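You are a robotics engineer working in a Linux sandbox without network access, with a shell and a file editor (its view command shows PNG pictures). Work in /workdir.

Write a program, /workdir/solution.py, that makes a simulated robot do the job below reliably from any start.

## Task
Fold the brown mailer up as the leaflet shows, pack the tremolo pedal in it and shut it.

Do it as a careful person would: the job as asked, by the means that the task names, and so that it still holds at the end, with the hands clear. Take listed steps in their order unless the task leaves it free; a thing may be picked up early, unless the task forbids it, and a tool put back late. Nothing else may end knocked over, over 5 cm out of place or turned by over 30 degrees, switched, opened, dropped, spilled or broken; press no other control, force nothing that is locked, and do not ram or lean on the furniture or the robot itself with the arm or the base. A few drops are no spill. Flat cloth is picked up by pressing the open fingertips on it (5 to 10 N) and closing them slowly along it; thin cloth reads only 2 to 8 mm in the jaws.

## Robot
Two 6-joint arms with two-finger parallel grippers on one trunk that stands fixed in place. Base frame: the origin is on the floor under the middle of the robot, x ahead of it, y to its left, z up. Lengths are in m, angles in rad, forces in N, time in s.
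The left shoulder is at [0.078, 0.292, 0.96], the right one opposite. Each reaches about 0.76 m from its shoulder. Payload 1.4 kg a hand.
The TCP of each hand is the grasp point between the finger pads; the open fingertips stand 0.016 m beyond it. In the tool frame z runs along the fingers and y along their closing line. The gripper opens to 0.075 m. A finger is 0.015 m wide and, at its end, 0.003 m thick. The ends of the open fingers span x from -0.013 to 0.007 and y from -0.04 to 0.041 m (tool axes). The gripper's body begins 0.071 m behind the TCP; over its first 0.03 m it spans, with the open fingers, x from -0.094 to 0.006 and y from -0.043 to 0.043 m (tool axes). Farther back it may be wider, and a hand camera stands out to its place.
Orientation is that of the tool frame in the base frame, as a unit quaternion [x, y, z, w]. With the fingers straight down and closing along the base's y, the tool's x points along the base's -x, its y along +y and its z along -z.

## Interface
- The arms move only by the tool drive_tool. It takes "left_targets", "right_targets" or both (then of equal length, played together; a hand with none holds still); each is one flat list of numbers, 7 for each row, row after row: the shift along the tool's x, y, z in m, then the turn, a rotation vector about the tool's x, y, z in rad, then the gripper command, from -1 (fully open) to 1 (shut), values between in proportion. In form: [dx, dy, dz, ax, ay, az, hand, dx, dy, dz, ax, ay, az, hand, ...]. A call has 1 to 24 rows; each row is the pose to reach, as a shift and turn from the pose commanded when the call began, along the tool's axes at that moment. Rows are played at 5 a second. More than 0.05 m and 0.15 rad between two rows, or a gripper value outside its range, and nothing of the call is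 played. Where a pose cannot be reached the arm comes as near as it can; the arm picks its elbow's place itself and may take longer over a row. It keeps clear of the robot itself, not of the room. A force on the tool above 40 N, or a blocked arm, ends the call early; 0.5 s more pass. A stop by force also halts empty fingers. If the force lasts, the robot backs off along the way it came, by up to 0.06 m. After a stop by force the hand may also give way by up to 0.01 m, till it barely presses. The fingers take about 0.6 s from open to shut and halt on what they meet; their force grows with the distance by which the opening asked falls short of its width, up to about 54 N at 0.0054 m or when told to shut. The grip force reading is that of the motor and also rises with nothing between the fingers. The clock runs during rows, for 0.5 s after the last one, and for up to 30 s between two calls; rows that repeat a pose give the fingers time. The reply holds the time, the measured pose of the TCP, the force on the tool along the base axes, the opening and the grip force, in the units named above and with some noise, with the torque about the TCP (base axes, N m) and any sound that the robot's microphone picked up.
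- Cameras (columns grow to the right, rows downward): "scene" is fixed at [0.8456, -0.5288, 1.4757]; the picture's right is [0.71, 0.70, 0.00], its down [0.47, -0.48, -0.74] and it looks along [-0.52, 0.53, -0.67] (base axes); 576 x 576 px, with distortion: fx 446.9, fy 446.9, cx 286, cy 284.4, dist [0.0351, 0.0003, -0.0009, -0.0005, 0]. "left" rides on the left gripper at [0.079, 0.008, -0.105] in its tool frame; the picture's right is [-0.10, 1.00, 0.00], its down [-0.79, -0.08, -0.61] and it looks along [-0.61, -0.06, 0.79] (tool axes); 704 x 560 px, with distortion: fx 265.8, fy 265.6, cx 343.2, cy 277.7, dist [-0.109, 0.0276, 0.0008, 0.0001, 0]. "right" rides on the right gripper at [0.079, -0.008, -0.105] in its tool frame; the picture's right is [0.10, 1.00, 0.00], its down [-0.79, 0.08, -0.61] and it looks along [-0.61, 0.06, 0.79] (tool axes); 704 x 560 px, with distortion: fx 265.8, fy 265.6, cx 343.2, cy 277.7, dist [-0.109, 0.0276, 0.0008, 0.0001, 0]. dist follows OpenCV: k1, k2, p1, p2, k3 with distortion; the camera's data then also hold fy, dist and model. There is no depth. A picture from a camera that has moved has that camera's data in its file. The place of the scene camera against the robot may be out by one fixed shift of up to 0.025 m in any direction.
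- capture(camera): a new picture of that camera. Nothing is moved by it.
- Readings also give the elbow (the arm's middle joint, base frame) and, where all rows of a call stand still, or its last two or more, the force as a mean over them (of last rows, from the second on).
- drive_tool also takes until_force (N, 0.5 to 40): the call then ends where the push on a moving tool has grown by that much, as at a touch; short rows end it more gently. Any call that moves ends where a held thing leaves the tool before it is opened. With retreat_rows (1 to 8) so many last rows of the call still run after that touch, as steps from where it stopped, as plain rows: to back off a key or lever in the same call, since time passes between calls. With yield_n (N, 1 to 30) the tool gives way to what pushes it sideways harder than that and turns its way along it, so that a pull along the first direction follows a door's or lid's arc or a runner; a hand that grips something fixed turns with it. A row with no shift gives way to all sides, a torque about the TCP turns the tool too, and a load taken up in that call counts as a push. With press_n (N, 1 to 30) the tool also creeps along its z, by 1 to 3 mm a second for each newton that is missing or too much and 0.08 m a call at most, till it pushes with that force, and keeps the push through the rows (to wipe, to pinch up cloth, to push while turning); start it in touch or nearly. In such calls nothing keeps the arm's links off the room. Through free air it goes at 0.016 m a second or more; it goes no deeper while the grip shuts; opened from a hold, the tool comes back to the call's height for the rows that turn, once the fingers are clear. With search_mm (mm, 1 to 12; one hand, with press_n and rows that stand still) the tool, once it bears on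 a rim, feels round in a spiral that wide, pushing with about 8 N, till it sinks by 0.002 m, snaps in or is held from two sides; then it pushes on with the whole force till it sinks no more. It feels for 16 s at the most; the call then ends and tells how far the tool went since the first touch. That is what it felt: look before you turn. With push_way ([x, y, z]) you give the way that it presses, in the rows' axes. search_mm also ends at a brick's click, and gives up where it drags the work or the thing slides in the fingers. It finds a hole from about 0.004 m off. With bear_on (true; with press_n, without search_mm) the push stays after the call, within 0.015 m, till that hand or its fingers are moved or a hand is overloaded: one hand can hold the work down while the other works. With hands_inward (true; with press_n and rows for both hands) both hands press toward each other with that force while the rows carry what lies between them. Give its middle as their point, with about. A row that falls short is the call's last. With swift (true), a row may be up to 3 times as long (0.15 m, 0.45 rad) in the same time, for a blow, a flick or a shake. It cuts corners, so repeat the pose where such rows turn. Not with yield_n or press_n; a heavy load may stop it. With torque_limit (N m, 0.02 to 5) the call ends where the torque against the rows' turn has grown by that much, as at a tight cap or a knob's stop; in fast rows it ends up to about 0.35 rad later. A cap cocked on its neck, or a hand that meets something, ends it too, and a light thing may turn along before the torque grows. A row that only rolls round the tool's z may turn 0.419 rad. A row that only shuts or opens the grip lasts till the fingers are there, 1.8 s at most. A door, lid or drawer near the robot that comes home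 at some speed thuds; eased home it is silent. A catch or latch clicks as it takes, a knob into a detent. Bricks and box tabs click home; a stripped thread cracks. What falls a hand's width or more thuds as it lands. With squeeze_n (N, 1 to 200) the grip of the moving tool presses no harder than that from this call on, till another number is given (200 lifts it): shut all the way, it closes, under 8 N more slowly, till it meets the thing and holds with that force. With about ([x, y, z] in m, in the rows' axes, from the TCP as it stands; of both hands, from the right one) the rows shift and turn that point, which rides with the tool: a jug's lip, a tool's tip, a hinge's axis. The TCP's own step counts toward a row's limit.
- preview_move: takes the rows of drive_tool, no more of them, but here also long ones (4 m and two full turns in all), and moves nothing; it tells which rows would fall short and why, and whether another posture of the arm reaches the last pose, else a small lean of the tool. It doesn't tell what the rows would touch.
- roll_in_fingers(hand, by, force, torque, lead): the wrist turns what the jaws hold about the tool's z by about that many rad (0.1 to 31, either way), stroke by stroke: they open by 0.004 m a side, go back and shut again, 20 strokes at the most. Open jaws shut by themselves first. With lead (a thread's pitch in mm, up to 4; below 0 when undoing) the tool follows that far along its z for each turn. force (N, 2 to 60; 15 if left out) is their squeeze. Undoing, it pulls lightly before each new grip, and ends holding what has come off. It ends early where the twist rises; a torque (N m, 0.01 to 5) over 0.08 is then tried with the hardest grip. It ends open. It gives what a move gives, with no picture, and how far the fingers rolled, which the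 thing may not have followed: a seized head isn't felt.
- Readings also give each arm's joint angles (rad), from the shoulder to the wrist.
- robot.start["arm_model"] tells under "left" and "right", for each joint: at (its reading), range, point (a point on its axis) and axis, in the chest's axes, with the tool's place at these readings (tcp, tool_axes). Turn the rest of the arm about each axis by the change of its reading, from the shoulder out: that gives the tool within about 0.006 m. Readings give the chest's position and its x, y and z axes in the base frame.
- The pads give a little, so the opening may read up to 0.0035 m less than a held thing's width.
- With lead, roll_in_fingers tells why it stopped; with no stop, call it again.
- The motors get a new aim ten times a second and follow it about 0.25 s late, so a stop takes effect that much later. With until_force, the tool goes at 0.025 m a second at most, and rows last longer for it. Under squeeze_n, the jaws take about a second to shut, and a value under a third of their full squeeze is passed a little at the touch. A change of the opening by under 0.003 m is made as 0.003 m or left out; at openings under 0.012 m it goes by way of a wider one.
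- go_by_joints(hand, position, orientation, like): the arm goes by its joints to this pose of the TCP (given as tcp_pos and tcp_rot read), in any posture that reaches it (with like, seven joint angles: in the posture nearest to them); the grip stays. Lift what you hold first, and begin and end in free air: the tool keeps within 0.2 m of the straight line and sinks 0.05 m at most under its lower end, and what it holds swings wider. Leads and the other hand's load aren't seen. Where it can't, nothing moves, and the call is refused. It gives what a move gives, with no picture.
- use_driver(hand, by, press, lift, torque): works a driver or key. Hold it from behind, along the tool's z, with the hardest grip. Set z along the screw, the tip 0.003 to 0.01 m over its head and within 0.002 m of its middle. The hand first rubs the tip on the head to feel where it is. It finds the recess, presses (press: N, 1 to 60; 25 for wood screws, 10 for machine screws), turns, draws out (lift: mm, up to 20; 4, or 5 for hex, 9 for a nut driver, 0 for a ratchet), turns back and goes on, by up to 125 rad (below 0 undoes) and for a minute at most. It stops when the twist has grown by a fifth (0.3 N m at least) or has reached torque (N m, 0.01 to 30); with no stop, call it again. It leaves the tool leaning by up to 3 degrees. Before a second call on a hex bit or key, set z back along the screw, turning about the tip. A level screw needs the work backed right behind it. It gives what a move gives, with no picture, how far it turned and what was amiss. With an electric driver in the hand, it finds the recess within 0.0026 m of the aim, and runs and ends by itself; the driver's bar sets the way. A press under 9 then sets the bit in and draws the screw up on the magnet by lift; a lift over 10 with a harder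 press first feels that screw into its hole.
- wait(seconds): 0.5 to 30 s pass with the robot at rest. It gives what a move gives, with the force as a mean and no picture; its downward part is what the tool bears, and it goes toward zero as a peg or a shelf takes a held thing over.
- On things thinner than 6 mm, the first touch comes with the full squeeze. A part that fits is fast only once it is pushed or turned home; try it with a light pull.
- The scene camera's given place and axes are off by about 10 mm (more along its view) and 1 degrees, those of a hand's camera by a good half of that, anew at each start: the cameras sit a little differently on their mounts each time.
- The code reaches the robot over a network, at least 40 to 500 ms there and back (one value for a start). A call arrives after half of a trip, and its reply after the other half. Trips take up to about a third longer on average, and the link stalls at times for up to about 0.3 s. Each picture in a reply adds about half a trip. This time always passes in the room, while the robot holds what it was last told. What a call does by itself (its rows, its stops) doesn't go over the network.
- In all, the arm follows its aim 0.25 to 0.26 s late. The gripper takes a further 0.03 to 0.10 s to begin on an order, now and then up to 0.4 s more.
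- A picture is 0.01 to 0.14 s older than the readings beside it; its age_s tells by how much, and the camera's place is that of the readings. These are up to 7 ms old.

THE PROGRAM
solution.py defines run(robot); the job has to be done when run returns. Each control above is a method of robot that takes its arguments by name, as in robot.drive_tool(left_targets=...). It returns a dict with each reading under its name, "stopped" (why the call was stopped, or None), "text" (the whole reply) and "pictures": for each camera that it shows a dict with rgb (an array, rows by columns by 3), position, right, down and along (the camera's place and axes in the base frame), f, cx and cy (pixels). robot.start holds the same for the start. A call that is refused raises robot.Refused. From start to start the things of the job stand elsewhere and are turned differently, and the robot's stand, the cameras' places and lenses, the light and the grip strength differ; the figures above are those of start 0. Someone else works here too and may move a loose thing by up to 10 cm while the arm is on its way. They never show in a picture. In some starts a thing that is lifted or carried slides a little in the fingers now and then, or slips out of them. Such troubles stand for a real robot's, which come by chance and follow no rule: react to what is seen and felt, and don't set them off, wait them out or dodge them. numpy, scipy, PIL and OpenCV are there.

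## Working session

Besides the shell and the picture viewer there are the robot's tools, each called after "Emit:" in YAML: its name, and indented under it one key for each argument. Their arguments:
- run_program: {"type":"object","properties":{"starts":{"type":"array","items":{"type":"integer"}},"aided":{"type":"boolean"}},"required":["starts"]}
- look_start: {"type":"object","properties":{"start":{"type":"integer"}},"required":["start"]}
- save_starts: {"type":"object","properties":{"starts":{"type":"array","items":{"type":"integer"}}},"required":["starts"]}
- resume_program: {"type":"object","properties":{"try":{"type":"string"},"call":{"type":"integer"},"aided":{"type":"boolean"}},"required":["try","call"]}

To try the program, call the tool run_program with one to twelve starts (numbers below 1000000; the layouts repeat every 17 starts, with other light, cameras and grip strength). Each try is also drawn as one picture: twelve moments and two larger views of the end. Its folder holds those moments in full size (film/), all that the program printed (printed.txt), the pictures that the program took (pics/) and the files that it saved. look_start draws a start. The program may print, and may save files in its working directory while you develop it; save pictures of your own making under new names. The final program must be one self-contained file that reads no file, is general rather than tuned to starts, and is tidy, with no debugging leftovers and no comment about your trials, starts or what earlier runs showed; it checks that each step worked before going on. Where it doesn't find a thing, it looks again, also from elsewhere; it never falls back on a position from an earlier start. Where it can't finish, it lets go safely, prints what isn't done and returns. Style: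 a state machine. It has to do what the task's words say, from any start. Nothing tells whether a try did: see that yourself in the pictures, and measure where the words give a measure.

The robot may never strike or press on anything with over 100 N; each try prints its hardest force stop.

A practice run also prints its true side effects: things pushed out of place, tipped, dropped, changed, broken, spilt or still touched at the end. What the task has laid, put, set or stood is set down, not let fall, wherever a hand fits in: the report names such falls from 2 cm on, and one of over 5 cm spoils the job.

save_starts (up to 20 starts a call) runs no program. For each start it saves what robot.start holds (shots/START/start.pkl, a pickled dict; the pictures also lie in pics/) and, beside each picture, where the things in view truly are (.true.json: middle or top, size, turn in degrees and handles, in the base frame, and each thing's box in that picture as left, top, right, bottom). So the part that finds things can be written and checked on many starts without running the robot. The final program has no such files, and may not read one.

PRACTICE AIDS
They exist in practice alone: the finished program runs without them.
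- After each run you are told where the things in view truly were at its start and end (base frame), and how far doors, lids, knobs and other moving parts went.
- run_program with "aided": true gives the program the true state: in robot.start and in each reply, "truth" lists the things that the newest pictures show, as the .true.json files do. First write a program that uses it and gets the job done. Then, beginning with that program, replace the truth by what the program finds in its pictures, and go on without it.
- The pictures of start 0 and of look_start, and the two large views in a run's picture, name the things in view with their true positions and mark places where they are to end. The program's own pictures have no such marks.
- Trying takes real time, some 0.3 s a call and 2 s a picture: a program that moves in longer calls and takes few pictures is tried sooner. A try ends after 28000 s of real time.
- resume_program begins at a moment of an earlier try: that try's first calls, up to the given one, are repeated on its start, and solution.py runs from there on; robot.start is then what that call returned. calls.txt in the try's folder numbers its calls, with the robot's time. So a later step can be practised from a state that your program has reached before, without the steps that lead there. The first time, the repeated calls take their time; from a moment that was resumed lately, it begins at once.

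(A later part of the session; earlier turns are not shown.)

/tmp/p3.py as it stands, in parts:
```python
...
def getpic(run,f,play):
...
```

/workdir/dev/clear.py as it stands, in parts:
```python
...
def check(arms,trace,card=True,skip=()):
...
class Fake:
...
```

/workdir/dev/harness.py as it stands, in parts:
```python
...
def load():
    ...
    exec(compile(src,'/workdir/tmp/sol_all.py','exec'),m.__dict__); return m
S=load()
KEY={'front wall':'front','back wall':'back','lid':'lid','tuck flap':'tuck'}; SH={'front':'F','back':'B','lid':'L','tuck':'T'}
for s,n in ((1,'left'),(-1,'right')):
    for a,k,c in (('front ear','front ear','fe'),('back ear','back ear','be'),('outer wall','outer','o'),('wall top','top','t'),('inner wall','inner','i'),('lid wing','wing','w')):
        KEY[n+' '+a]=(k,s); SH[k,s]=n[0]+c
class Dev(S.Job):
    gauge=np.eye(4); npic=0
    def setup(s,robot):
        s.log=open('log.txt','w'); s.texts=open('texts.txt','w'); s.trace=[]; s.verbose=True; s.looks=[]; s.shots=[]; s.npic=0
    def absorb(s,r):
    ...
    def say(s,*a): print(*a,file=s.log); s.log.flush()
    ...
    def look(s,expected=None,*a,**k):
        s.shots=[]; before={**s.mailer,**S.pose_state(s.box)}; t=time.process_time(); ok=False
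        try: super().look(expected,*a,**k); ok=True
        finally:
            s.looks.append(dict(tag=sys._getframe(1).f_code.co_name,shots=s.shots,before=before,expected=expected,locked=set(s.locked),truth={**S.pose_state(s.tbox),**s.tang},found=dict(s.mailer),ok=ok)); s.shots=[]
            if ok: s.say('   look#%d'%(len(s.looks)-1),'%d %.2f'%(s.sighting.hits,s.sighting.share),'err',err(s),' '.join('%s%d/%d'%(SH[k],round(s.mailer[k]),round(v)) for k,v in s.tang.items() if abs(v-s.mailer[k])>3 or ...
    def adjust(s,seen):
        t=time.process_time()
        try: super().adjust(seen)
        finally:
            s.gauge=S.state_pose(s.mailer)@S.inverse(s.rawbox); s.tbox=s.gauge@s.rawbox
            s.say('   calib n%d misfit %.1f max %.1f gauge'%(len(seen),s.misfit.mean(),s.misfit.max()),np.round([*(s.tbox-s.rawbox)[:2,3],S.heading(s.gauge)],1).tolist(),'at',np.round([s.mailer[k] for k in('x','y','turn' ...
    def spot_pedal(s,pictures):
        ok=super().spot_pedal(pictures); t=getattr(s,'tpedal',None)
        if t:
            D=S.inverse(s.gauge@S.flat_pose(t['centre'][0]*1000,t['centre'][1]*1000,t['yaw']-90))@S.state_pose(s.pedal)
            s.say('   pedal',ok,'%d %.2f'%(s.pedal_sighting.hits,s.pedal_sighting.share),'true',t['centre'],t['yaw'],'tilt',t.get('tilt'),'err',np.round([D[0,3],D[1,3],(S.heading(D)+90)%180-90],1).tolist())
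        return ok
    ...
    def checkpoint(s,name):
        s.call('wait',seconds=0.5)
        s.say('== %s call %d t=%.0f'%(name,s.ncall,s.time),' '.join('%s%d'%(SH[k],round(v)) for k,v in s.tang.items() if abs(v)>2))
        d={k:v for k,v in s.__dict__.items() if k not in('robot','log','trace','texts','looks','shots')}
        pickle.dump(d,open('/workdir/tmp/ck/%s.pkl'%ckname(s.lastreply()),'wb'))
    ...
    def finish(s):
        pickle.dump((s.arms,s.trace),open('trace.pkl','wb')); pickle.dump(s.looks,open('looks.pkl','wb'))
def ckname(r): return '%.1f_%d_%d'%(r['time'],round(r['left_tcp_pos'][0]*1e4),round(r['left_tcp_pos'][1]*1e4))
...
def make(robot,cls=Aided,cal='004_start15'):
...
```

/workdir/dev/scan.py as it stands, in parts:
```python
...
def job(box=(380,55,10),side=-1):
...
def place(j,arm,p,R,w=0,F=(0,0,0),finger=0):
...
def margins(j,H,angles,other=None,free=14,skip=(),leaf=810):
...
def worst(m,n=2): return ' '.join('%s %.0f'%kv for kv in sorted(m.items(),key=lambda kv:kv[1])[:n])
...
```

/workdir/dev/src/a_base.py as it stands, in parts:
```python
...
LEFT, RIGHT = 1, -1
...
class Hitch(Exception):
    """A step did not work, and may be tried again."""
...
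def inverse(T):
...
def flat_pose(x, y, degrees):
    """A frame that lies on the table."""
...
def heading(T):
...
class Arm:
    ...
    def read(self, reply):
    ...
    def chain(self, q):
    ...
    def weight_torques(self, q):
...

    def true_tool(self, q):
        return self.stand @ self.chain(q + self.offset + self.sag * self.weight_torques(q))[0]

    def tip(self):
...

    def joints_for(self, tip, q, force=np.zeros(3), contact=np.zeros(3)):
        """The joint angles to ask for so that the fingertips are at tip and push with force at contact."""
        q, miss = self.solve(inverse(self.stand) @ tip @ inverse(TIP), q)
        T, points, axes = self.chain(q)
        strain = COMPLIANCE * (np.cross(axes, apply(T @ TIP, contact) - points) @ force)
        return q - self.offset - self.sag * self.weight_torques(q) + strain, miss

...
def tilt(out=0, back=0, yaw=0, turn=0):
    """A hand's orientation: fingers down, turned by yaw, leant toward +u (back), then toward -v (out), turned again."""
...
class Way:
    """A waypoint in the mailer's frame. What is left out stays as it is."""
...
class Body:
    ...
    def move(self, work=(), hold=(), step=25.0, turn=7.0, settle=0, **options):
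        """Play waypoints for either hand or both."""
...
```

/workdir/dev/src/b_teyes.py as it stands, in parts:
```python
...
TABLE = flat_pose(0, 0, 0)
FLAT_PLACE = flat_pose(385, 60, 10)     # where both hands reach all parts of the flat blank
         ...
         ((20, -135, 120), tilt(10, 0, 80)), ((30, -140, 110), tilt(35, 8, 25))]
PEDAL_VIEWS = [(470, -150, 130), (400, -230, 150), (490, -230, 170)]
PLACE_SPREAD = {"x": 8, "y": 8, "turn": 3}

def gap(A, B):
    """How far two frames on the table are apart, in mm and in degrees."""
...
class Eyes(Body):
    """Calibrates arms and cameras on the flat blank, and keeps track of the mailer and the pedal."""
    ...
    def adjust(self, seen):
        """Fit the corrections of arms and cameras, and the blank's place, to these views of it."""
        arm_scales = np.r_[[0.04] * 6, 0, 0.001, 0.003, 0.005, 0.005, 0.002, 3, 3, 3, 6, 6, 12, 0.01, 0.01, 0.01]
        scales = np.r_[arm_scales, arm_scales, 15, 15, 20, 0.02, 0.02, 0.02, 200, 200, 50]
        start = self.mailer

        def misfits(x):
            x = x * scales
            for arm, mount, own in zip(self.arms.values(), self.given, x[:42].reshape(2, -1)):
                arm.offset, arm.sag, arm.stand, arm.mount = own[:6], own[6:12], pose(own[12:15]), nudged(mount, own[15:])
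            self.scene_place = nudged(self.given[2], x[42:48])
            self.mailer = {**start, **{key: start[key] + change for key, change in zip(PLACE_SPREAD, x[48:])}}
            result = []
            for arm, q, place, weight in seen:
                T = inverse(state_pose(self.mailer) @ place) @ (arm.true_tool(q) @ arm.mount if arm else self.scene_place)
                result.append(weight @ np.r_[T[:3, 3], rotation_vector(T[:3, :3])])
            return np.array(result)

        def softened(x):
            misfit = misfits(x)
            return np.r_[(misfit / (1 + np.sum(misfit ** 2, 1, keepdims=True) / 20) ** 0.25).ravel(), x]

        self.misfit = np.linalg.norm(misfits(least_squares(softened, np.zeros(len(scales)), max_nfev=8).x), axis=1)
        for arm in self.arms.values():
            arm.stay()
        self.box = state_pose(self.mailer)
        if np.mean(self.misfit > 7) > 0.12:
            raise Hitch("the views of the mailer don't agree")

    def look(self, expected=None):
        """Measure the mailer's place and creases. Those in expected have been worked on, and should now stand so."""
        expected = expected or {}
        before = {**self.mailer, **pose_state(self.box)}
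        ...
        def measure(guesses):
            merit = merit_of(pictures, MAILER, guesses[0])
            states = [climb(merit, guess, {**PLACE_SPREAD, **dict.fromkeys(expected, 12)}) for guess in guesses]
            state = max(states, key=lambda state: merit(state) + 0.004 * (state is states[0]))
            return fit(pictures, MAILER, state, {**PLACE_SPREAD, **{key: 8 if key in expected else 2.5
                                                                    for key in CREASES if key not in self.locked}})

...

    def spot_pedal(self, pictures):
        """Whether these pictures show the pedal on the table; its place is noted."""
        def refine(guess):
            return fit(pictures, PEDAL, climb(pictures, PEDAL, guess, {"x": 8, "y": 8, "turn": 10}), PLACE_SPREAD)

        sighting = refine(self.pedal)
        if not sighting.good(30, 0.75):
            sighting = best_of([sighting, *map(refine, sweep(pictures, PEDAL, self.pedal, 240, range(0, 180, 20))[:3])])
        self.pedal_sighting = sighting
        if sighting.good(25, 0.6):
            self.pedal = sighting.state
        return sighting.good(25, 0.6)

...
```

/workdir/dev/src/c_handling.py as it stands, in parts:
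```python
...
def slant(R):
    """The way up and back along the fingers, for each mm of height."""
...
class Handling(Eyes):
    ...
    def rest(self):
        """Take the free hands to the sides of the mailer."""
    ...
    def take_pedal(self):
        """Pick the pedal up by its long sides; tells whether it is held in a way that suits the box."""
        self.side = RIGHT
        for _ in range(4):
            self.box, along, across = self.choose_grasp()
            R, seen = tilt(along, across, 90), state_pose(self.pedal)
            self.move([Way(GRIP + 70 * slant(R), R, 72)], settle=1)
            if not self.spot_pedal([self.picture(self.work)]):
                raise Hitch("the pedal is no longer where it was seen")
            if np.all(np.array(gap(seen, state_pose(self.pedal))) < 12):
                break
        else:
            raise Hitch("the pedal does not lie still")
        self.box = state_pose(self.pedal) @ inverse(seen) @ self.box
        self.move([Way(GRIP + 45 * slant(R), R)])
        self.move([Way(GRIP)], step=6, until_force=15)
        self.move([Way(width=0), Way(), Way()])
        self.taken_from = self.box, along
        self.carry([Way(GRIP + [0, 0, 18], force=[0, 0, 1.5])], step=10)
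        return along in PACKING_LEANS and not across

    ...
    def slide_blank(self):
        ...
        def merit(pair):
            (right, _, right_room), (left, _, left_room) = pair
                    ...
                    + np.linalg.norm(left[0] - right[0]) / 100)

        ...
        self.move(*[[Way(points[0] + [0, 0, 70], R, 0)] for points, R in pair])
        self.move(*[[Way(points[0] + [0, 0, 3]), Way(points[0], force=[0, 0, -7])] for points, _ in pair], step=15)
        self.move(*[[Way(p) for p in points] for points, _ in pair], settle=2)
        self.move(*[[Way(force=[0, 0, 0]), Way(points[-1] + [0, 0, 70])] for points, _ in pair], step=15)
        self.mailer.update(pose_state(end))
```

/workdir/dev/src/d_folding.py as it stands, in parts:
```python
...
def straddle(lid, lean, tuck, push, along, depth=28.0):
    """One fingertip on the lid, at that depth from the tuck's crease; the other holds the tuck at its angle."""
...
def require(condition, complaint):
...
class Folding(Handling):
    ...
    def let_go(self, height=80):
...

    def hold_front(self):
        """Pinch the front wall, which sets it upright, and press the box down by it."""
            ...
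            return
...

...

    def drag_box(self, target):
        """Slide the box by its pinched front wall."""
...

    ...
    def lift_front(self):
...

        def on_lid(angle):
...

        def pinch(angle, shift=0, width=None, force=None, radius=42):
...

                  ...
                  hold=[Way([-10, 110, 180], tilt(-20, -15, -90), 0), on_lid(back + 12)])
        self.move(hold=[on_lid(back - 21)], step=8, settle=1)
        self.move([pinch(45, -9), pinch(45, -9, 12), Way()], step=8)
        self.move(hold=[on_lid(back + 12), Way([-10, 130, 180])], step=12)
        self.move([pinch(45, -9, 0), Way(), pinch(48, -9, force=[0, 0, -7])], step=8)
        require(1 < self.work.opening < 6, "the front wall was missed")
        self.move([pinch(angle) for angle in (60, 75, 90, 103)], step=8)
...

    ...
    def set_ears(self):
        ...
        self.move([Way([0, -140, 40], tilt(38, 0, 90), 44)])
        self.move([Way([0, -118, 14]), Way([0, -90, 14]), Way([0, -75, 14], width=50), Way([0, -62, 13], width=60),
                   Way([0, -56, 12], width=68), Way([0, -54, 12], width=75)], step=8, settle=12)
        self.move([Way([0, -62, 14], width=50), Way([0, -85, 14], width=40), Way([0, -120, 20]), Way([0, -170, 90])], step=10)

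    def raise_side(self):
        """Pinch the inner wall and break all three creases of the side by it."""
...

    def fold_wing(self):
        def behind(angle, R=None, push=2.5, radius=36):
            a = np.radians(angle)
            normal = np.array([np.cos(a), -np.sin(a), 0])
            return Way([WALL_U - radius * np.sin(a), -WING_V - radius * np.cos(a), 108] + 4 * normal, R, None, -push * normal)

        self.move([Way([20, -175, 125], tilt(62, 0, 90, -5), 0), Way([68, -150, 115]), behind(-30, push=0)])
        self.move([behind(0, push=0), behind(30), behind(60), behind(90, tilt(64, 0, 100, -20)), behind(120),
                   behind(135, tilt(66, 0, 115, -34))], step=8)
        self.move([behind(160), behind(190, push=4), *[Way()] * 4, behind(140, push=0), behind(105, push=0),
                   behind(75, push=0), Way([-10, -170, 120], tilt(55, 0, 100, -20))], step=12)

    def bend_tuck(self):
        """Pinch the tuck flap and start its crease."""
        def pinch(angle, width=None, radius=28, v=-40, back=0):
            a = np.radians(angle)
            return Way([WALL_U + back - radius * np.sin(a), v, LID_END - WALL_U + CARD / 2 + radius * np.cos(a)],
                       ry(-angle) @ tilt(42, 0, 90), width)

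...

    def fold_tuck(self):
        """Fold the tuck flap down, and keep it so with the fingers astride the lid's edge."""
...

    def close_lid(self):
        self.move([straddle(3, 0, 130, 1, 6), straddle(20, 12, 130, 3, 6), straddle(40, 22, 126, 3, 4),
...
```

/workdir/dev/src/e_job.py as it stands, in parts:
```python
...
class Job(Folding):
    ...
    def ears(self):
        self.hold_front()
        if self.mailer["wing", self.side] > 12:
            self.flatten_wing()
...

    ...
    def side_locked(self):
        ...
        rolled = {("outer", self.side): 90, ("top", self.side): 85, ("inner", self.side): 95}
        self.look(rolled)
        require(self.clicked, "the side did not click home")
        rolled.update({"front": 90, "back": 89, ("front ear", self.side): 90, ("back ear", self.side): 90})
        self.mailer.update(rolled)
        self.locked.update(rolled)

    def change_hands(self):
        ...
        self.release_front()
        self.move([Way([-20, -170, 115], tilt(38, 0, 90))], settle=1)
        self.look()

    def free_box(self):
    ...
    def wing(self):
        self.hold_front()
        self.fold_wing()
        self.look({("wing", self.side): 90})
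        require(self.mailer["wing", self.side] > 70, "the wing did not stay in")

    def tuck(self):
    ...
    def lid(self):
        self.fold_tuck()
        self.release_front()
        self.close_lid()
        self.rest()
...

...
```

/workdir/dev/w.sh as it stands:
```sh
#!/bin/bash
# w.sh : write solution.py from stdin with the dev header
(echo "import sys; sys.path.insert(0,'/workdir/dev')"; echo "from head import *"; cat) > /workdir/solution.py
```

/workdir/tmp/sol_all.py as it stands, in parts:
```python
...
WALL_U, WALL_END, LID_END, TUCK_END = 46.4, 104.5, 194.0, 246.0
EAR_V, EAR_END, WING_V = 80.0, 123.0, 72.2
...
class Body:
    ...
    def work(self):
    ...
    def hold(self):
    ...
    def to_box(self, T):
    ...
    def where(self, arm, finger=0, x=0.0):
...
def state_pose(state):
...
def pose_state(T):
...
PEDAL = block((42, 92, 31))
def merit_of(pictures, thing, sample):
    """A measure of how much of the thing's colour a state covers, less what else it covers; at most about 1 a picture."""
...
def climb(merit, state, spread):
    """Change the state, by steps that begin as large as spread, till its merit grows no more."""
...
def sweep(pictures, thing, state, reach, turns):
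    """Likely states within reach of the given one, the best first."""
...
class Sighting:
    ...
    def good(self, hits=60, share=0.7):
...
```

View /workdir/tmp/a.png

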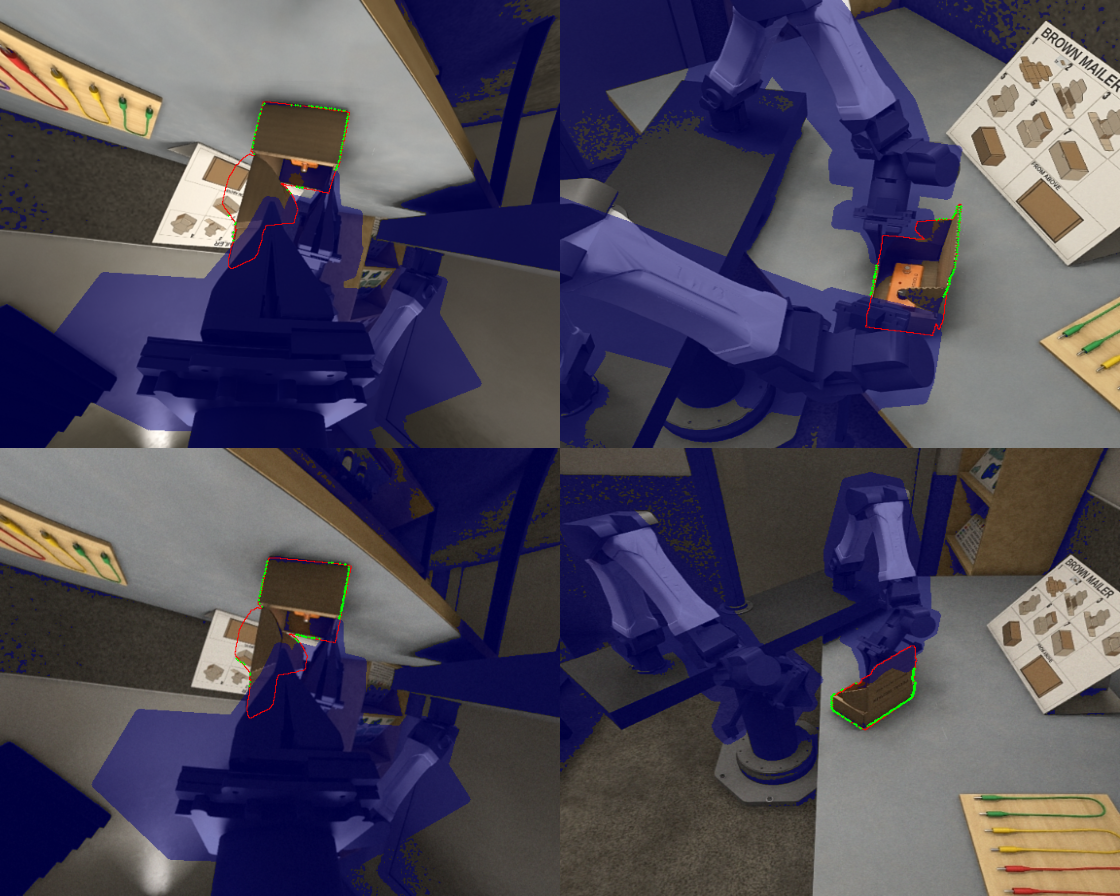

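```bash
cd /workdir; python3 - <<'E'
p='/workdir/dev/src/b_teyes.py'; s=open(p).read()
s=s.replace("0.004 * (state is states[0])","0.008 * (state is states[0])")
s=s.replace("PEDAL_VIEWS = [(470, -150, 130), (400, -230, 150), (490, -230, 170)]","PEDAL_VIEWS = [(500, -140, 190), (430, -230, 170), (520, -230, 190), (450, -60, 240)]")
a=s.index("    def spot_pedal(")
s=s[:a]+'''    def spot_pedal(self, picture):
        """Whether this picture shows the pedal on the table; its place is noted."""
        merit = merit_of([picture], PEDAL, self.pedal)
        guesses = [self.pedal, *sweep([picture], PEDAL, self.pedal, 240, range(0, 180, 20))[:3]]
        state = max((climb(merit, guess, {"x": 8, "y": 8, "turn": 10}) for guess in guesses), key=merit)
        sighting = fit([picture], PEDAL, state, PLACE_SPREAD)
        found = sighting.good(25, 0.45) and merit_of([picture], PEDAL, state)(state) > 0.3
        if found:
            self.pedal = pose_state(picture.place @ inverse(sighting.places[0]) @ state_pose(sighting.state))
        return found

    def find_pedal(self):
        """Look for the pedal from one place after another; gives the picture that shows it."""
        self.box, self.side = TABLE, RIGHT
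        for p in PEDAL_VIEWS:
            self.move([Way(p, tilt(5, -15), 0)], settle=1)
            picture = self.picture(self.work, PEDAL_PLAY)
            if self.spot_pedal(picture):
                return picture
        raise Hitch("the pedal was not found")
'''
s=s.replace('PLACE_SPREAD = {"x": 8','PEDAL_PLAY = (3.0, 0.5)\nPLACE_SPREAD = {"x": 8')
# faster adjust
s=s.replace('''            for arm, q, place, weight in seen:
                T = inverse(state_pose(self.mailer) @ place) @ (arm.true_tool(q) @ arm.mount if arm else self.scene_place)
''','''            for (arm, q, place, weight), load in zip(seen, loads):
                camera = arm.true_tool(q, load) @ arm.mount if arm else self.scene_place
                T = inverse(state_pose(self.mailer) @ place) @ camera
''')
s=s.replace("        start = self.mailer\n","        start, loads = self.mailer, [arm and arm.weight_torques(q) for arm, q, _, _ in seen]\n")
s=s.replace("        self.misfit = np.linalg.norm(misfits(least_squares(softened, np.zeros(len(scales)), max_nfev=8).x), axis=1)","        misfit = np.linalg.norm(misfits(least_squares(softened, np.zeros(len(scales)), max_nfev=6).x), axis=1)")
s=s.replace("np.mean(self.misfit > 7)","np.mean(misfit > 7)")
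open(p,'w').write(s)
p='/workdir/dev/src/a_base.py'; s=open(p).read()
s=s.replace('''    def true_tool(self, q):
        return self.stand @ self.chain(q + self.offset + self.sag * self.weight_torques(q))[0]
''','''    def true_tool(self, q, torques=None):
        torques = self.weight_torques(q) if torques is None else torques
        return self.stand @ self.chain(q + self.offset + self.sag * torques)[0]
''')
s=s.replace('''    def joints_for(''','''    def lag(self):
        """How far the fingertips are from where they should be."""
        return np.linalg.norm(self.tip()[:3, 3] - self.row.goal[:3, 3])

    def joints_for(''',1)
open(p,'w').write(s)
E
cat > /tmp/p4.py <<'E'
import sys,re; sys.path.insert(0,'/tmp')
from p3 import *
_fit=S.fit; last=[None]
def fit(*a): last[0]=_fit(*a); return last[0]
S.fit=fit
for run in sys.argv[1:]:
    L=open('/workdir/runs/%s/log.txt'%run).read().split('\n'); G=None
    cal=[l for l in L if 'calib n' in l][-1]; g=eval(re.search(r'gauge (\[.*?\])',cal)[1]); at=eval(re.search(r'at (\[.*?\])',cal)[1])
    G=S.flat_pose(*at)@S.inverse(S.flat_pose(at[0]-g[0],at[1]-g[1],at[2]-g[2]))
    for a,b in zip(L,L[1:]):
        if b.startswith('   pedal') and a[0].isdigit():
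            n=int(a.split()[0])+1; c=eval(re.search(r'true (\[.*?\])',b)[1]); yaw=float(b.split('] ')[1].split()[0])
            T=G@S.flat_pose(c[0]*1000,c[1]*1000,yaw-90); o='%s %d %s'%(run[4:],n,a.split()[1][:4])
            for play in ((1,.25),(3,.5)):
                p=getpic(run,'%03d_right.png'%n,play); j=S.Eyes.__new__(S.Eyes); j.pedal=dict(x=540,y=-100,turn=0); t=time.time(); ok=j.spot_pedal(p)
                e=lambda st:(lambda D:np.round([D[0,3],D[1,3],(S.heading(D)+90)%180-90]).astype(int).tolist())(S.inverse(T)@S.state_pose(st))
                o+=' | %d %d %.2f m%.2f %s %s'%(ok,last[0].hits,last[0].share,S.merit_of([p],S.PEDAL,last[0].state)(last[0].state),e(last[0].state),e(j.pedal))
            print(o,'%.1fs'%(time.time()-t))
E
python3 /tmp/p4.py 079_start0 079_start3 079_start6 079_start11
```

```text
start0 16 find | 0 37 0.93 m0.16 [4, 2, -5] [-33, -129, 54] | 0 37 0.93 m0.16 [4, 2, -5] [-33, -129, 54] 0.2sTraceback (most recent call last):
  File "/tmp/p4.py", line 15, in <module>
    p=getpic(run,'%03d_right.png'%n,play); j=S.Eyes.__new__(S.Eyes); j.pedal=dict(x=540,y=-100,turn=0); t=time.time(); ok=j.spot_pedal(p)
  File "/tmp/p3.py", line 10, in getpic
    d=load_pic('/workdir/runs/%s/pics/%s'%(run,f)); q=a.solve(S.camera_place(d)@S.inverse(a0.mount),a.home)[0]; a.q=q; a.opening=75
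  File "/workdir/dev/util.py", line 4, in load_pic
    p=json.load(open(path[:-4]+'.json'))
                ~~~~^^^^^^^^^^^^^^^^^^^
FileNotFoundError: [Errno 2] No such file or directory: '/workdir/runs/079_start0/pics/018_right.json'
```

```bash
cd /workdir; ls runs/079_start0/pics/*.png | xargs -n1 basename | head -30 | tr '\n' ' '; grep capture runs/079_start0/calls.txt | head -27 | cut -d' ' -f1 | tr '\n' ' '; grep -B1 "   pedal" runs/079_start0/log.txt | cut -c1-120 | head
```

```text
000_left.png 000_right.png 000_scene.png 002_left.png 003_right.png 005_scene.png 007_left.png 008_right.png 011_left.png 012_right.png 015_left.png 016_right.png 020_right.png 023_right.png 034_left.png 035_right.png 039_right.png 040_scene.png 043_right.png 055_right.png 059_left.png 060_right.png 069_left.png 070_right.png 079_left.png 080_right.png 084_left.png 085_right.png 086_scene.png 088_left.png 2 3 4 6 7 9 10 12 13 16 18 26 27 30 31 33 42 45 46 53 54 61 62 65 66 67 69 15 find_pedal: R[469,-149,126] F[1,1,0] w75 
   pedal True 69 0.76 true [0.665, -0.064, 0.756] 35.0 tilt 0 err [0.3, 2.3, -0.6]
--
17 take_pedal: R[1,-49,88] F[0,-3,1] w72 
   pedal True 146 0.91 true [0.665, -0.064, 0.756] 35.0 tilt 0 err [1.7, 8.1, -0.7]
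--
29 find_pedal: R[469,-148,130] F[-2,0,0] w75 
   pedal False 69 0.51 true [0.577, -0.106, 0.756] 36.0 tilt 0 err [19.6, 104.0, -1.7]
   pedal True 205 0.67 true [0.577, -0.106, 0.756] 36.0 tilt 0 err [-0.5, 1.5, -2.9]
--xargs: basename: terminated by signal 13
```

```bash
cd /workdir; python3 - <<'E'
s=open('/tmp/p4.py').read()
s=s.replace("G=None\n","G=None\n    caps=[int(l.split()[0]) for l in open('/workdir/runs/%s/calls.txt'%run) if 'capture' in l]; files=sorted(os.path.basename(f) for f in glob.glob('/workdir/runs/%s/pics/*.png'%run))[3:]\n")
s=s.replace("'%03d_right.png'%n","files[caps.index(n)]")
open('/tmp/p4.py','w').write(s)
E
python3 /tmp/p4.py 079_start0 079_start3 079_start6 079_start11
```

```text
start0 16 find | 1 102 0.94 m0.49 [3, 7, 0] [3, 6, 0] | 1 109 0.97 m0.45 [5, 13, -1] [6, 11, -1] 0.4s
start0 18 take | 1 144 0.91 m0.75 [2, 5, 0] [2, 4, 0] | 1 148 0.92 m0.75 [2, 5, 0] [2, 4, 0] 0.2s
start0 30 find | 1 127 0.85 m0.59 [2, 5, -1] [2, 4, -1] | 1 130 0.87 m0.54 [3, 9, 0] [4, 8, 0] 0.4s
start0 33 take | 1 126 0.82 m0.73 [0, 4, 1] [0, 4, 1] | 1 136 0.91 m0.72 [0, 5, 1] [0, 4, 1] 0.4s
start0 42 find | 1 90 0.86 m0.47 [1, 5, 0] [1, 4, 0] | 1 97 0.92 m0.44 [2, 9, 1] [2, 8, 1] 0.4s
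start0 269 find | 1 67 0.72 m0.44 [2, 0, 1] [2, -1, 1] | 1 95 0.90 m0.42 [3, 8, 0] [2, 7, 0] 0.4s
start0 271 take | 0 66 0.44 m0.51 [2, -4, 0] [-95, -50, 78] | 1 123 0.83 m0.47 [5, -4, -1] [5, -5, -1] 0.4s
start0 279 find | 1 76 0.74 m0.46 [1, 5, 0] [1, 4, 0] | 1 97 0.91 m0.42 [2, 10, 0] [2, 8, 0] 0.3s
start0 281 take | 1 97 0.69 m0.62 [0, 3, 1] [0, 3, 1] | 1 103 0.73 m0.61 [-1, 3, 1] [-1, 3, 1] 0.4s
start0 283 take | 1 138 0.88 m0.75 [1, 5, 0] [1, 5, 0] | 1 144 0.92 m0.74 [1, 6, 0] [1, 5, 0] 0.4s
start3 17 find | 1 77 0.62 m0.52 [0, 4, 1] [1, 4, 1] | 1 108 0.89 m0.46 [-4, 6, 1] [-3, 5, 1] 0.4s
start3 20 find | 1 65 0.73 m0.43 [2, 2, -2] [2, 2, -2] | 1 75 0.79 m0.39 [-1, 4, -3] [-1, 3, -3] 0.4s
start3 23 take | 1 129 0.88 m0.71 [2, 1, 0] [2, 0, 0] | 1 128 0.93 m0.71 [2, 1, 0] [2, 0, 0] 0.4s
start3 32 find | 1 128 0.89 m0.58 [1, 3, 0] [1, 2, 0] | 1 132 0.94 m0.54 [2, 7, 0] [3, 6, 0] 0.4s
start3 35 find | 1 157 0.86 m0.57 [3, -1, 0] [3, -1, 0] | 1 167 0.88 m0.56 [3, 0, 0] [3, -1, 0] 0.4s
start3 300 find | 1 103 0.84 m0.55 [2, 2, 0] [2, 1, 0] | 1 118 0.93 m0.50 [2, 7, 0] [3, 6, 0] 0.4s
start3 303 find | 1 149 0.82 m0.56 [4, 0, 0] [4, -1, 0] | 1 154 0.85 m0.57 [4, 0, 0] [4, -1, 0] 0.4s
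start3 305 take | 1 126 0.85 m0.74 [1, 1, 0] [1, 1, 0] | 1 144 0.92 m0.74 [2, 2, 0] [1, 1, 0] 0.3s
start6 16 find | 1 147 0.88 m0.66 [2, -2, -2] [2, -2, -2] | 1 149 0.87 m0.66 [1, -1, -1] [2, -2, -1] 0.4s
start6 19 take | 1 126 0.82 m0.73 [-1, -2, -1] [-1, -2, -1] | 1 128 0.83 m0.71 [0, -2, -1] [-1, -2, -1] 0.4s
start6 21 take | 1 122 0.81 m0.73 [-2, 0, 0] [-2, 0, 0] | 1 126 0.83 m0.73 [-2, 1, 0] [-2, 0, 0] 0.4s
start6 30 find | 1 157 0.93 m0.62 [0, 2, 1] [0, 2, 1] | 1 159 0.91 m0.61 [0, 4, 1] [0, 3, 1] 0.4s
start6 283 find | 1 162 0.94 m0.61 [0, 2, 1] [1, 1, 1] | 1 158 0.94 m0.59 [1, 4, 1] [1, 3, 1] 0.4s
start6 285 take | 1 122 0.81 m0.73 [4, 0, 0] [4, -1, 0] | 1 138 0.91 m0.73 [4, 0, 0] [4, -1, 0] 0.3s
start11 17 find | 1 96 0.77 m0.48 [-7, 1, 0] [-6, 0, 0] | 1 105 0.79 m0.45 [-10, 1, -1] [-9, 1, -1] 0.2s
start11 20 find | 0 74 0.83 m0.12 [-5, 1, -1] [35, -11, -41] | 0 76 0.86 m0.12 [-6, 1, -1] [35, -11, -41] 0.2s
start11 23 find | 1 73 0.61 m0.31 [-4, 3, 0] [-4, 3, 0] | 1 80 0.72 m0.28 [-6, 3, -1] [-5, 3, -1] 0.3s
start11 32 find | 1 94 0.80 m0.47 [-7, 1, 0] [-6, 1, 0] | 1 101 0.78 m0.44 [-10, 2, -1] [-9, 2, -1] 0.2s
start11 35 find | 0 70 0.81 m0.12 [-4, 2, -2] [35, -11, -41] | 0 77 0.86 m0.12 [-5, 2, -2] [35, -11, -41] 0.4s
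start11 37 take | 1 128 0.85 m0.68 [-4, 4, 0] [-4, 3, 0] | 1 131 0.92 m0.66 [-3, 5, 0] [-4, 5, 0] 0.3s
```

```bash
cd /workdir; python3 - <<'E'
p='/workdir/dev/src/b_teyes.py'; s=open(p).read()
a=s.index("    def spot_pedal("); b=s.index("    def find_pedal(")
s=s[:a]+'''    def spot_pedal(self):
        """A picture by the right hand's camera if it shows the pedal on the table, whose place is then noted."""
        pictures = [self.picture(self.arms[RIGHT], (2.0, 0.4))]
        merit = merit_of(pictures, PEDAL, self.pedal)
        sightings = [fit(pictures, PEDAL, climb(merit, guess, {"x": 8, "y": 8, "turn": 10}), PLACE_SPREAD)
                     for guess in (self.pedal, *sweep(pictures, PEDAL, self.pedal, 240, range(0, 180, 20))[:4])]
        states = [sighting.state for sighting in sightings
                  if sighting.good(40, 0.5) and merit_of(pictures, PEDAL, sighting.state)(sighting.state) > 0.2]
        if states:
            self.pedal = max(states, key=merit)
            return pictures[0]

'''+s[b:]
s=s.replace('''            picture = self.picture(self.work, PEDAL_PLAY)
            if self.spot_pedal(picture):
''','''            picture = self.spot_pedal()
            if picture:
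''').replace("PEDAL_PLAY = (3.0, 0.5)\n","")
open(p,'w').write(s)

p='/workdir/dev/src/c_handling.py'; s=open(p).read()
s=s.replace("self.spot_pedal([self.picture(self.work)])","self.spot_pedal()")
s=s.replace('''        self.move(*[[Way(points[0] + [0, 0, 3]), Way(points[0], force=[0, 0, -7])] for points, _ in pair], step=15)
        self.move(*[[Way(p) for p in points] for points, _ in pair], settle=2)
        self.move(*[[Way(force=[0, 0, 0]), Way(points[-1] + [0, 0, 70])] for points, _ in pair], step=15)
''','''        self.move(*[[Way(points[0] + [0, 0, 3]), Way(points[0], force=[0, 0, -9])] for points, _ in pair], step=15)
        self.move(*[[Way(b, force=4 * (b - a) / max(np.linalg.norm(b - a), 2) - [0, 0, 9]) for a, b in zip(points, points[1:])]
                    for points, _ in pair], settle=2)
        self.move(*[[Way(force=[0, 0, 0]), Way(points[-1] + [0, 0, 70])] for points, _ in pair], step=15)
''')
open(p,'w').write(s)

p='/workdir/dev/src/d_folding.py'; s=open(p).read()
a=s.index("    def hold_front("); b=s.index("    def drag_box(")
s=s[:a]+'''    def hold_front(self, force=15):
        """Pinch the front wall, which sets it upright, and press the box down by it."""
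        if self.hold.row.force.any():
            if abs(self.hold.row.force[2] + force) > 1:
                self.move(hold=[Way(force=[0, 0, -force])])
            return
        lean, z, width = (45, 42, 26) if self.packed else (41, 35, 44)
        R, p = tilt(-lean, 0, -90), np.array([-WALL_U, 34, z])
        self.move(hold=[Way(p + (110 - z) * slant(R), R, width)])
        self.move(hold=[Way(p)], step=12)
        self.move(hold=[Way(width=0), Way(), Way(), Way(force=[0, 0, -force])])
        require(1 < self.hold.opening < 6, "the front wall is not between the fingers")
        self.mailer["front"] = 90
        self.look()

    def release_front(self):
        if self.hold.row.force.any():
            self.move(hold=[Way(force=[0, 0, 0]), Way(width=22), Way()])
            self.let_go(60)

'''+s[b:]
s=s.replace("on_lid(back - 21)]","on_lid(min(back - 21, 55))]")
s=s.replace('''        self.move([pinch(45, -9, 0), Way(), pinch(48, -9, force=[0, 0, -7])], step=8)
        require(1 < self.work.opening < 6,''','''        self.move([pinch(45, -9, 0), Way(), Way(), pinch(48, -9, force=[0, 0, -7])], step=8)
        require(1 < self.work.opening < 9,''')
s=s.replace('''Way([0, -75, 14], width=50), Way([0, -62, 13], width=60),
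                   Way([0, -56, 12], width=68), Way([0, -54, 12], width=75)], step=8, settle=12)''','''Way([0, -75, 14], width=50), Way([0, -64, 13], width=60),
                   Way([0, -59, 12], width=68), Way([0, -57, 12], width=75)], step=8, settle=12)''')
a=s.index("    def fold_wing("); b=s.index("    def bend_tuck(")
s=s[:a]+'''    def fold_wing(self):
        """Push a wing round from behind, so far that it springs back to a right angle. The lid gives a little."""
        def behind(angle, R=None, push=3.5, radius=40, give=0):
            a = np.radians(angle)
            normal = np.array([np.cos(a), -np.sin(a), 0])
            return Way([WALL_U - give - radius * np.sin(a), -WING_V - radius * np.cos(a), 109] + 4 * normal,
                       R, None, -push * normal)

        self.move([Way([20, -175, 125], tilt(62, 0, 90, -5), 0), Way([68, -150, 115]), behind(-30, push=0, radius=38)])
        self.move([behind(0, push=0, radius=38), behind(30, radius=38, give=5), behind(60, give=4),
                   behind(90, tilt(64, 0, 100, -20)), behind(120), behind(135, tilt(66, 0, 115, -34), radius=38)], step=8)
        followed = self.work.lag() < 13
        self.move([behind(160, radius=36), behind(190, push=4, radius=36), *[Way()] * 4, behind(140, push=0),
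                   behind(105, push=0), behind(75, push=0), Way([-15, -135, 120], tilt(45, 0, 70, -15)),
                   Way([-22, -110, 118], tilt(10))], step=12)
        return followed

'''+s[b:]
a=s.index("    def close_lid(")
s=s[:a]+'''    def brace_front(self):
        """Set the closed fingers against the outside of the front wall, so that the box cannot slide forward."""
        self.release_front()
        self.move(hold=[Way([-75, 75, 95], width=0), Way([-92, 25, 62], tilt(-65, 0, -20, 76)), Way([-64, 6, 40])])
        self.move(hold=[Way([-49, 6, 38], force=[1.5, 0, 0])], step=8)

    def close_lid(self):
        """Swing the lid down with the tuck held in, and press it home."""
        try:
            self.brace_front()
            for ways in ([straddle(3, 0, 130, 1, 3), straddle(20, 12, 130, 3, 3), straddle(40, 22, 126, 3.5, 3)],
                         [straddle(56, 32, 120, 3.5, 2), straddle(66, 26, 113, 4, 1)]):
                self.move(ways, step=8)
                require(self.work.lag() < 14, "the lid does not follow")
            self.move(hold=[Way([-70, 10, 42], force=[0, 0, 0]), Way([-95, 70, 75])])
            self.move([straddle(73, 0, None, 4, 0), straddle(82, -8, None, 4, 0), straddle(90, -8, None, 8, 0)], step=8)
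            require(self.work.lag() < 14, "the lid does not go down")
            self.move([straddle(90, -8, None, 16, 0), straddle(90, -8, None, 0, 0)], step=8)
        finally:
            T = self.to_box(self.work.row.goal)
            self.move([Way(width=60, force=[0, 0, 0]), Way(T[:3, 3] - 70 * T[:3, 2])], step=15)
            self.move(hold=[Way([-95, 70, 75], force=[0, 0, 0]), Way([-60, 150, 110], tilt(-30, 0, 0, 20))])
'''
open(p,'w').write(s)

p='/workdir/dev/src/e_job.py'; s=open(p).read()
s=s.replace('''        for _ in range(4):
            self.box = state_pose(self.mailer)
            self.move([Way(self.where(self.work) * [1, 1, 0] + [0, 0, 115])])
            self.look()
            distance, turn = gap(self.box, FLAT_PLACE)
            if distance < 12 and turn < 3:
                return
''','''        self.box = state_pose(self.mailer)
        for _ in range(4):
            self.look()
            distance, turn = gap(self.box, FLAT_PLACE)
            if distance < 14 and turn < 4:
                return
''')
s=s.replace('''            self.hold_front()
            self.raise_side()''','''            self.hold_front(22)
            self.raise_side()''')
s=s.replace('''        self.look(rolled)
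        require(self.clicked, "the side did not click home")
        rolled.update({"front": 90, "back": 89, ("front ear", self.side): 90, ("back ear", self.side): 90})
        self.mailer.update(rolled)
        self.locked.update(rolled)
''','''        if not self.clicked:
            self.look(rolled)
            raise Hitch("the side did not click home")
        rolled.update({"front": 90, "back": 89, ("front ear", self.side): 90, ("back ear", self.side): 90})
        self.mailer.update(rolled)
        self.locked.update(rolled)
        self.look()
''')
s=s.replace('''        self.move([Way([-20, -170, 115], tilt(38, 0, 90))], settle=1)
        self.look()''','''        self.move([Way([-20, -170, 115], tilt(38, 0, 90))], [Way([-30, 165, 110])], settle=1)
        self.look()''')
s=s.replace('''        self.fold_wing()
        self.look({("wing", self.side): 90})
        require(self.mailer["wing", self.side] > 70,''','''        followed = self.fold_wing()
        self.look({("wing", self.side): 90})
        require(followed and self.mailer["wing", self.side] > 70,''')
s=s.replace('''        self.fold_tuck()
        self.release_front()
        self.close_lid()''','''        self.fold_tuck()
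        self.close_lid()''')
open(p,'w').write(s)

p='/workdir/dev/harness.py'; s=open(p).read()
s=s.replace("S=load()\n","""S=load()
LAST={}; _fit=S.fit; _ls=S.least_squares
def fit(*a): LAST['fit']=_fit(*a); return LAST['fit']
S.fit=fit
def ls(f,*a,**k): r=_ls(f,*a,**k); LAST['misfit']=np.linalg.norm(r.fun[:-len(r.x)].reshape(-1,6),axis=1); return r
S.least_squares=ls
""")
s=s.replace("s.sighting.hits,s.sighting.share","LAST['fit'].hits,LAST['fit'].share").replace("s.misfit.","LAST['misfit'].")
s=s.replace("""    def spot_pedal(s,pictures):
        ok=super().spot_pedal(pictures); t=getattr(s,'tpedal',None)
""","""    def spot_pedal(s):
        s.shots=[]; before=dict(s.pedal); ok=super().spot_pedal(); t=getattr(s,'tpedal',None)
        s.pedals.append(dict(shots=s.shots,before=before,truth=t,gauge=s.gauge))
""").replace("""s.say('   pedal',ok,'%d %.2f'%(s.pedal_sighting.hits,s.pedal_sighting.share),'true'""","""s.say('   pedal',bool(ok),'true'""")
s=s.replace("s.looks=[]; s.shots=[]; s.npic=0","s.looks=[]; s.pedals=[]; s.shots=[]; s.npic=0; s.wall=time.time()")
s=s.replace("'looks','shots')","'looks','shots','pedals')").replace("pickle.dump(s.looks,open('looks.pkl','wb'))","pickle.dump(s.looks,open('looks.pkl','wb')); pickle.dump(s.pedals,open('pedals.pkl','wb'))")
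s=s.replace("s.say('== %s call %d t=%.0f'%(name,s.ncall,s.time),","s.say('== %s call %d t=%.0f wall=%.0f'%(name,s.ncall,s.time,time.time()-s.wall),")
open(p,'w').write(s)
E
grep -n "def rest" -A6 dev/src/c_handling.py
cat > /tmp/f2.py <<'E'
import sys; sys.path.insert(0,'/workdir/dev')
from clear import *
os.chdir('/workdir/tmp')
j=make(Fake(15),cls=Dev,cal=None); j.verbose=False; j.side=-1
j.rawbox=j.tbox=j.box=S.flat_pose(420,20,0); j.ttilt=(0,0); j.mailer.update(S.pose_state(j.tbox)); j.packed=True
S.require=lambda *a:None; j.look=lambda *a:None
A0={'front':90,'back':90}
for s in (1,-1): A0.update({('outer',s):90,('top',s):88,('inner',s):92,('front ear',s):90,('back ear',s):90,('wing',s):90})
j.tang=dict(A0); j.rest()
j.side=1; j.hold_front(); j.fold_wing(); j.free_box(); j.side=-1; j.hold_front(); j.fold_wing(); j.tuck(); j.tang.update(tuck=130,lid=5); n=len(j.trace)
j.fold_tuck(); j.close_lid(); j.rest()
k=[i for i,t in enumerate(j.trace) if t['tag']=='close_lid']
for i,(L,T) in zip(k,((40,126),(66,113),(66,113),(90,90),(90,90),(90,90),(90,90))): j.trace[i]['a1'].update(lid=L,tuck=T)
j.trace[-1]['a1'].update(lid=90,tuck=90)
check(j.arms,j.trace,card=True)
E
python3 /tmp/f2.py
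```

```text
25:    def rest(self):
26-        """Take the free hands to the sides of the mailer."""
27-        self.box = state_pose(self.mailer)
28-        hold = [] if self.hold.row.force.any() else [Way([0, 175, 115], tilt(-12))]
29-        self.move([Way([0, -175, 115], tilt(12))], hold, settle=1)
30-
31-    def choose_grasp(self):
24 fold_tuck L.plate R.f11 11
27 brace_fron l elbow 7; l j4 -2; l.cam body 3; cmd l j4 -2; cmd l.cam body 3
30 close_lid cmd L.plate R.f11 10
31 close_lid l j3 2; l elbow 2; l.cam body 3; cmd l.cam body 3; cmd l j3 2
35 close_lid l j3 2; l elbow 2; l.cam body 3; cmd l.cam body 3; cmd l j3 2
```

```bash
cd /workdir; cat > /tmp/s3.py <<'E'
import sys; sys.path.insert(0,'/workdir/dev')
from scan import *
j=job((415,20,0)); A0={'front':90,'back':90}
for s in (1,-1): A0.update({('outer',s):90,('top',s):88,('inner',s):92,('front ear',s):90,('back ear',s):90,('wing',s):90})
others=[]
for L,lean,T in ((20,12,130),(45,25,125),(64,27,114)):
    w=S.straddle(L,lean,T,3,3); others.append(({**A0,'lid':L,'tuck':T},place(j,j.work,w.p,w.R,w.width,w.force,-1)))
for p in ((-50,10,38),(-50,20,40)):
  out=[]
  for c in itertools.product((-58,-63,-68),(0,),(-45,-30,-15,0,15),(50,58,66,74)):
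    H=place(j,j.hold,p,tilt(*c),0); m={}
    for a,o in others:
        for k,v in margins(j,H,a,o,skip=('front',)).items(): m[k]=min(m.get(k,99),v)
    H=place(j,j.hold,np.array(p)+[-14,30,10],tilt(*c),0)
    for k,v in margins(j,H,*others[-1]).items(): m['r'+k]=v
    out.append((min(m.values()),c,m))
  out.sort(key=lambda x:-x[0]); print(p)
  for v,c,m in out[:10]: print('  ',c,worst(m,5))
E
time python3 /tmp/s3.py
```

```text
(-50, 10, 38)
   (-58, 0, 0, 66) cmdhands 10 relbow 11 f-11~lo 11 hands 13 f-11~lfe 13
   (-58, 0, -15, 66) cmdhands 9 f11~lo 10 f-11~T 12 relbow 12 f11~lfe 12
   (-63, 0, -30, 74) cmdhands 9 hands 11 relbow 12 rj3 16 f-11~T 21
   (-63, 0, -30, 66) rj4 9 relbow 11 cmdhands 12 f-11~T 13 hands 14
   (-63, 0, -15, 74) rj4 8 relbow 11 cmdhands 14 j4 17 hands 17
   (-58, 0, 0, 74) cmdhands 7 j6 11 hands 12 relbow 12 rj6 13
   (-58, 0, -15, 74) cmdhands 7 hands 11 relbow 13 rj3 17 rcmdhands 18
   (-63, 0, -45, 58) f11~T 6 f11~L 6 cmdhands 7 hands 7 f11~lw 11
   (-63, 0, -30, 58) f-11~T 6 f-11~L 6 rj4 7 f11~lt 10 f11~li 11
   (-58, 0, -30, 66) cmdhands 5 hands 7 f-11~T 9 f-11~L 10 relbow 14
(-50, 20, 40)
   (-58, 0, -15, 74) cmdhands 10 relbow 11 hands 13 rj3 14 f11~lo 18
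   (-58, 0, -15, 66) relbow 10 f11~lo 10 cmdhands 12 f11~lfe 13 f11~lt 13
   (-63, 0, -30, 74) relbow 10 rj3 13 cmdhands 13 hands 16 f11~lo 20
   (-58, 0, -30, 66) f-11~T 9 cmdhands 10 f-11~L 10 relbow 12 hands 12
   (-58, 0, 0, 74) relbow 9 cmdhands 11 j6 12 rj3 13 hands 14
   (-58, 0, 0, 66) relbow 8 f-11~lo 10 rj3 12 f-11~lfe 13 f-11~lt 13
   (-63, 0, -45, 66) cmdhands 8 hands 9 relbow 10 rj3 13 f11~T 15
   (-63, 0, -45, 58) f11~L 8 f11~T 8 relbow 10 rj4 12 cmdhands 14
   (-63, 0, -30, 66) rj4 7 relbow 8 j4 14 f11~lo 14 f11~lt 14
   (-63, 0, -30, 58) rj4 6 f-11~T 7 f-11~L 7 f11~lt 9 f11~li 9
real	0m16.105s
user	0m14.227s
sys	0m0.268s
```

```bash
cd /workdir; cat > /tmp/s4.py <<'E'
import sys; sys.path.insert(0,'/workdir/dev')
from scan import *
j=job((415,20,0)); A0={'front':90,'back':90}
for s in (1,-1): A0.update({('outer',s):90,('top',s):88,('inner',s):92,('front ear',s):90,('back ear',s):90,('wing',s):90})
R=tilt(-60,0,-15,68)
for L,lean,T in ((20,12,130),(45,25,125),(56,32,120),(66,26,113),(73,0,None),(82,-8,None),(90,-8,None)):
    w=S.straddle(L,lean,T,4,0); a={**A0,'lid':L,'tuck':T or 180-L+3}; o=place(j,j.work,w.p,w.R,w.width,w.force,-1)
    for p in ((-50,12,38),(-56,45,42)):
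        print(L,p,worst(margins(j,place(j,j.hold,p,R,0),a,o,skip=('front',)),4))
a={**A0,'lid':5,'tuck':130}; w=S.straddle(3,0,130,1,3); o=place(j,j.work,w.p,w.R,w.width,w.force,-1)
for p,c in (((-60,70,95),(-45,0,-90,0)),((-58,45,80),(-52,0,-50,35)),((-58,25,70),(-60,0,-15,68)),((-62,15,50),(-60,0,-15,68)),((-60,80,85),(-60,0,-15,68)),((-55,110,100),(-45,0,-10,45))):
    print(p,c,worst(margins(j,place(j,j.hold,p,tilt(*c),0),a,o),4))
E
python3 /tmp/s4.py
```

```text
20 (-50, 12, 38) f11~lo 13 f11~lfe 14 f11~lt 15 f11~li 16
20 (-56, 45, 42) elbow 12 j4 13 f11~lo 19 f11~lfe 22
45 (-50, 12, 38) f11~lo 13 f11~lfe 14 f11~lt 15 f11~li 16
45 (-56, 45, 42) elbow 12 j4 13 f11~lo 19 f11~lfe 22
56 (-50, 12, 38) cmdhands 6 f11~lo 13 f11~lfe 14 f11~lt 15
56 (-56, 45, 42) elbow 12 j4 13 f11~lo 19 cmdhands 22
66 (-50, 12, 38) cmdhands 6 f11~lo 13 f11~lfe 14 f-11~T 15
66 (-56, 45, 42) elbow 12 j4 13 f11~lo 19 f11~lfe 22
73 (-50, 12, 38) f-11~T 11 f-11~L 11 f11~lo 13 f11~lfe 14
73 (-56, 45, 42) elbow 12 j4 13 f11~lo 19 f11~lfe 22
82 (-50, 12, 38) f-11~T 10 f-11~L 11 f11~lo 13 f11~lfe 14
82 (-56, 45, 42) elbow 12 j4 13 f11~lo 19 f11~lfe 22
90 (-50, 12, 38) f11~lo 13 f11~T 14 f11~lfe 14 f-11~L 14
90 (-56, 45, 42) elbow 12 j4 13 f11~lo 19 f11~lfe 22
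(-60, 70, 95) (-45, 0, -90, 0) hands 24 cmdhands 25 f11~lw 42 f11~lt 55
(-58, 45, 80) (-52, 0, -50, 35) f11~lw 24 cmdhands 35 hands 35 elbow 35
(-58, 25, 70) (-60, 0, -15, 68) elbow 15 j3 18 hands 35 cmdhands 35
(-62, 15, 50) (-60, 0, -15, 68) elbow 17 j3 21 f11~F 27 f11~lo 28
(-60, 80, 85) (-60, 0, -15, 68) elbow 2 j3 6 body 35 hands 35
(-55, 110, 100) (-45, 0, -10, 45) elbow 31 j3 34 hands 35 cmdhands 35
```

```bash
cd /workdir; python3 - <<'E'
p='/workdir/dev/src/d_folding.py'; s=open(p).read()
a=s.index("    def brace_front(")
s=s[:a]+'''    def brace_front(self):
        """Set the closed fingers against the outside of the front wall, so that the box cannot slide forward."""
        self.release_front()
        self.move(hold=[Way([-60, 45, 82], tilt(-52, 0, -50, 35), 0), Way([-62, 25, 70], tilt(-60, 0, -15, 68)),
                        Way([-62, 15, 48])])
        self.move(hold=[Way([-56, 14, 39]), Way([-49, 14, 38], force=[1.5, 0, 0])], step=8)

    def close_lid(self):
        """Swing the lid down with the tuck held in, and press it home."""
        self.brace_front()
        try:
            for ways in ([straddle(3, 0, 130, 1, 3), straddle(20, 12, 130, 3, 3), straddle(40, 22, 126, 3.5, 3)],
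                         [straddle(56, 32, 120, 3.5, 2), straddle(66, 26, 113, 4, 1)],
                         [straddle(73, 0, None, 4, 0), straddle(82, -8, None, 4, 0), straddle(90, -8, None, 8, 0)]):
                self.move(ways, step=8)
                require(self.work.lag() < 14, "the lid does not follow")
            self.move([straddle(90, -8, None, 16, 0), straddle(90, -8, None, 0, 0)], step=8)
        finally:
            T = self.to_box(self.work.row.goal)
            self.move([Way(width=60, force=[0, 0, 0]), Way(T[:3, 3] - 70 * T[:3, 2])], step=15)
            self.move(hold=[Way([-62, 20, 50], force=[0, 0, 0]), Way([-62, 110, 95], tilt(-45, 0, -10, 45))])
'''
open(p,'w').write(s)
E
python3 /tmp/f2.py; python3 /tmp/f1.py 2>&1 | tail -30 | cut -c1-160
dev/w.sh <<'E'
def run(robot): go(robot)
E
```

```text
24 fold_tuck L.plate R.f11 11
30 close_lid cmd L.plate R.f11 10
Traceback (most recent call last):
  File "/tmp/f1.py", line 11, in <module>
    j.find_pedal()
    ~~~~~~~~~~~~^^
  File "/workdir/tmp/sol_all.py", line 769, in find_pedal
    picture = self.spot_pedal()
TypeError: <lambda>() missing 1 required positional argument: 'p'
```

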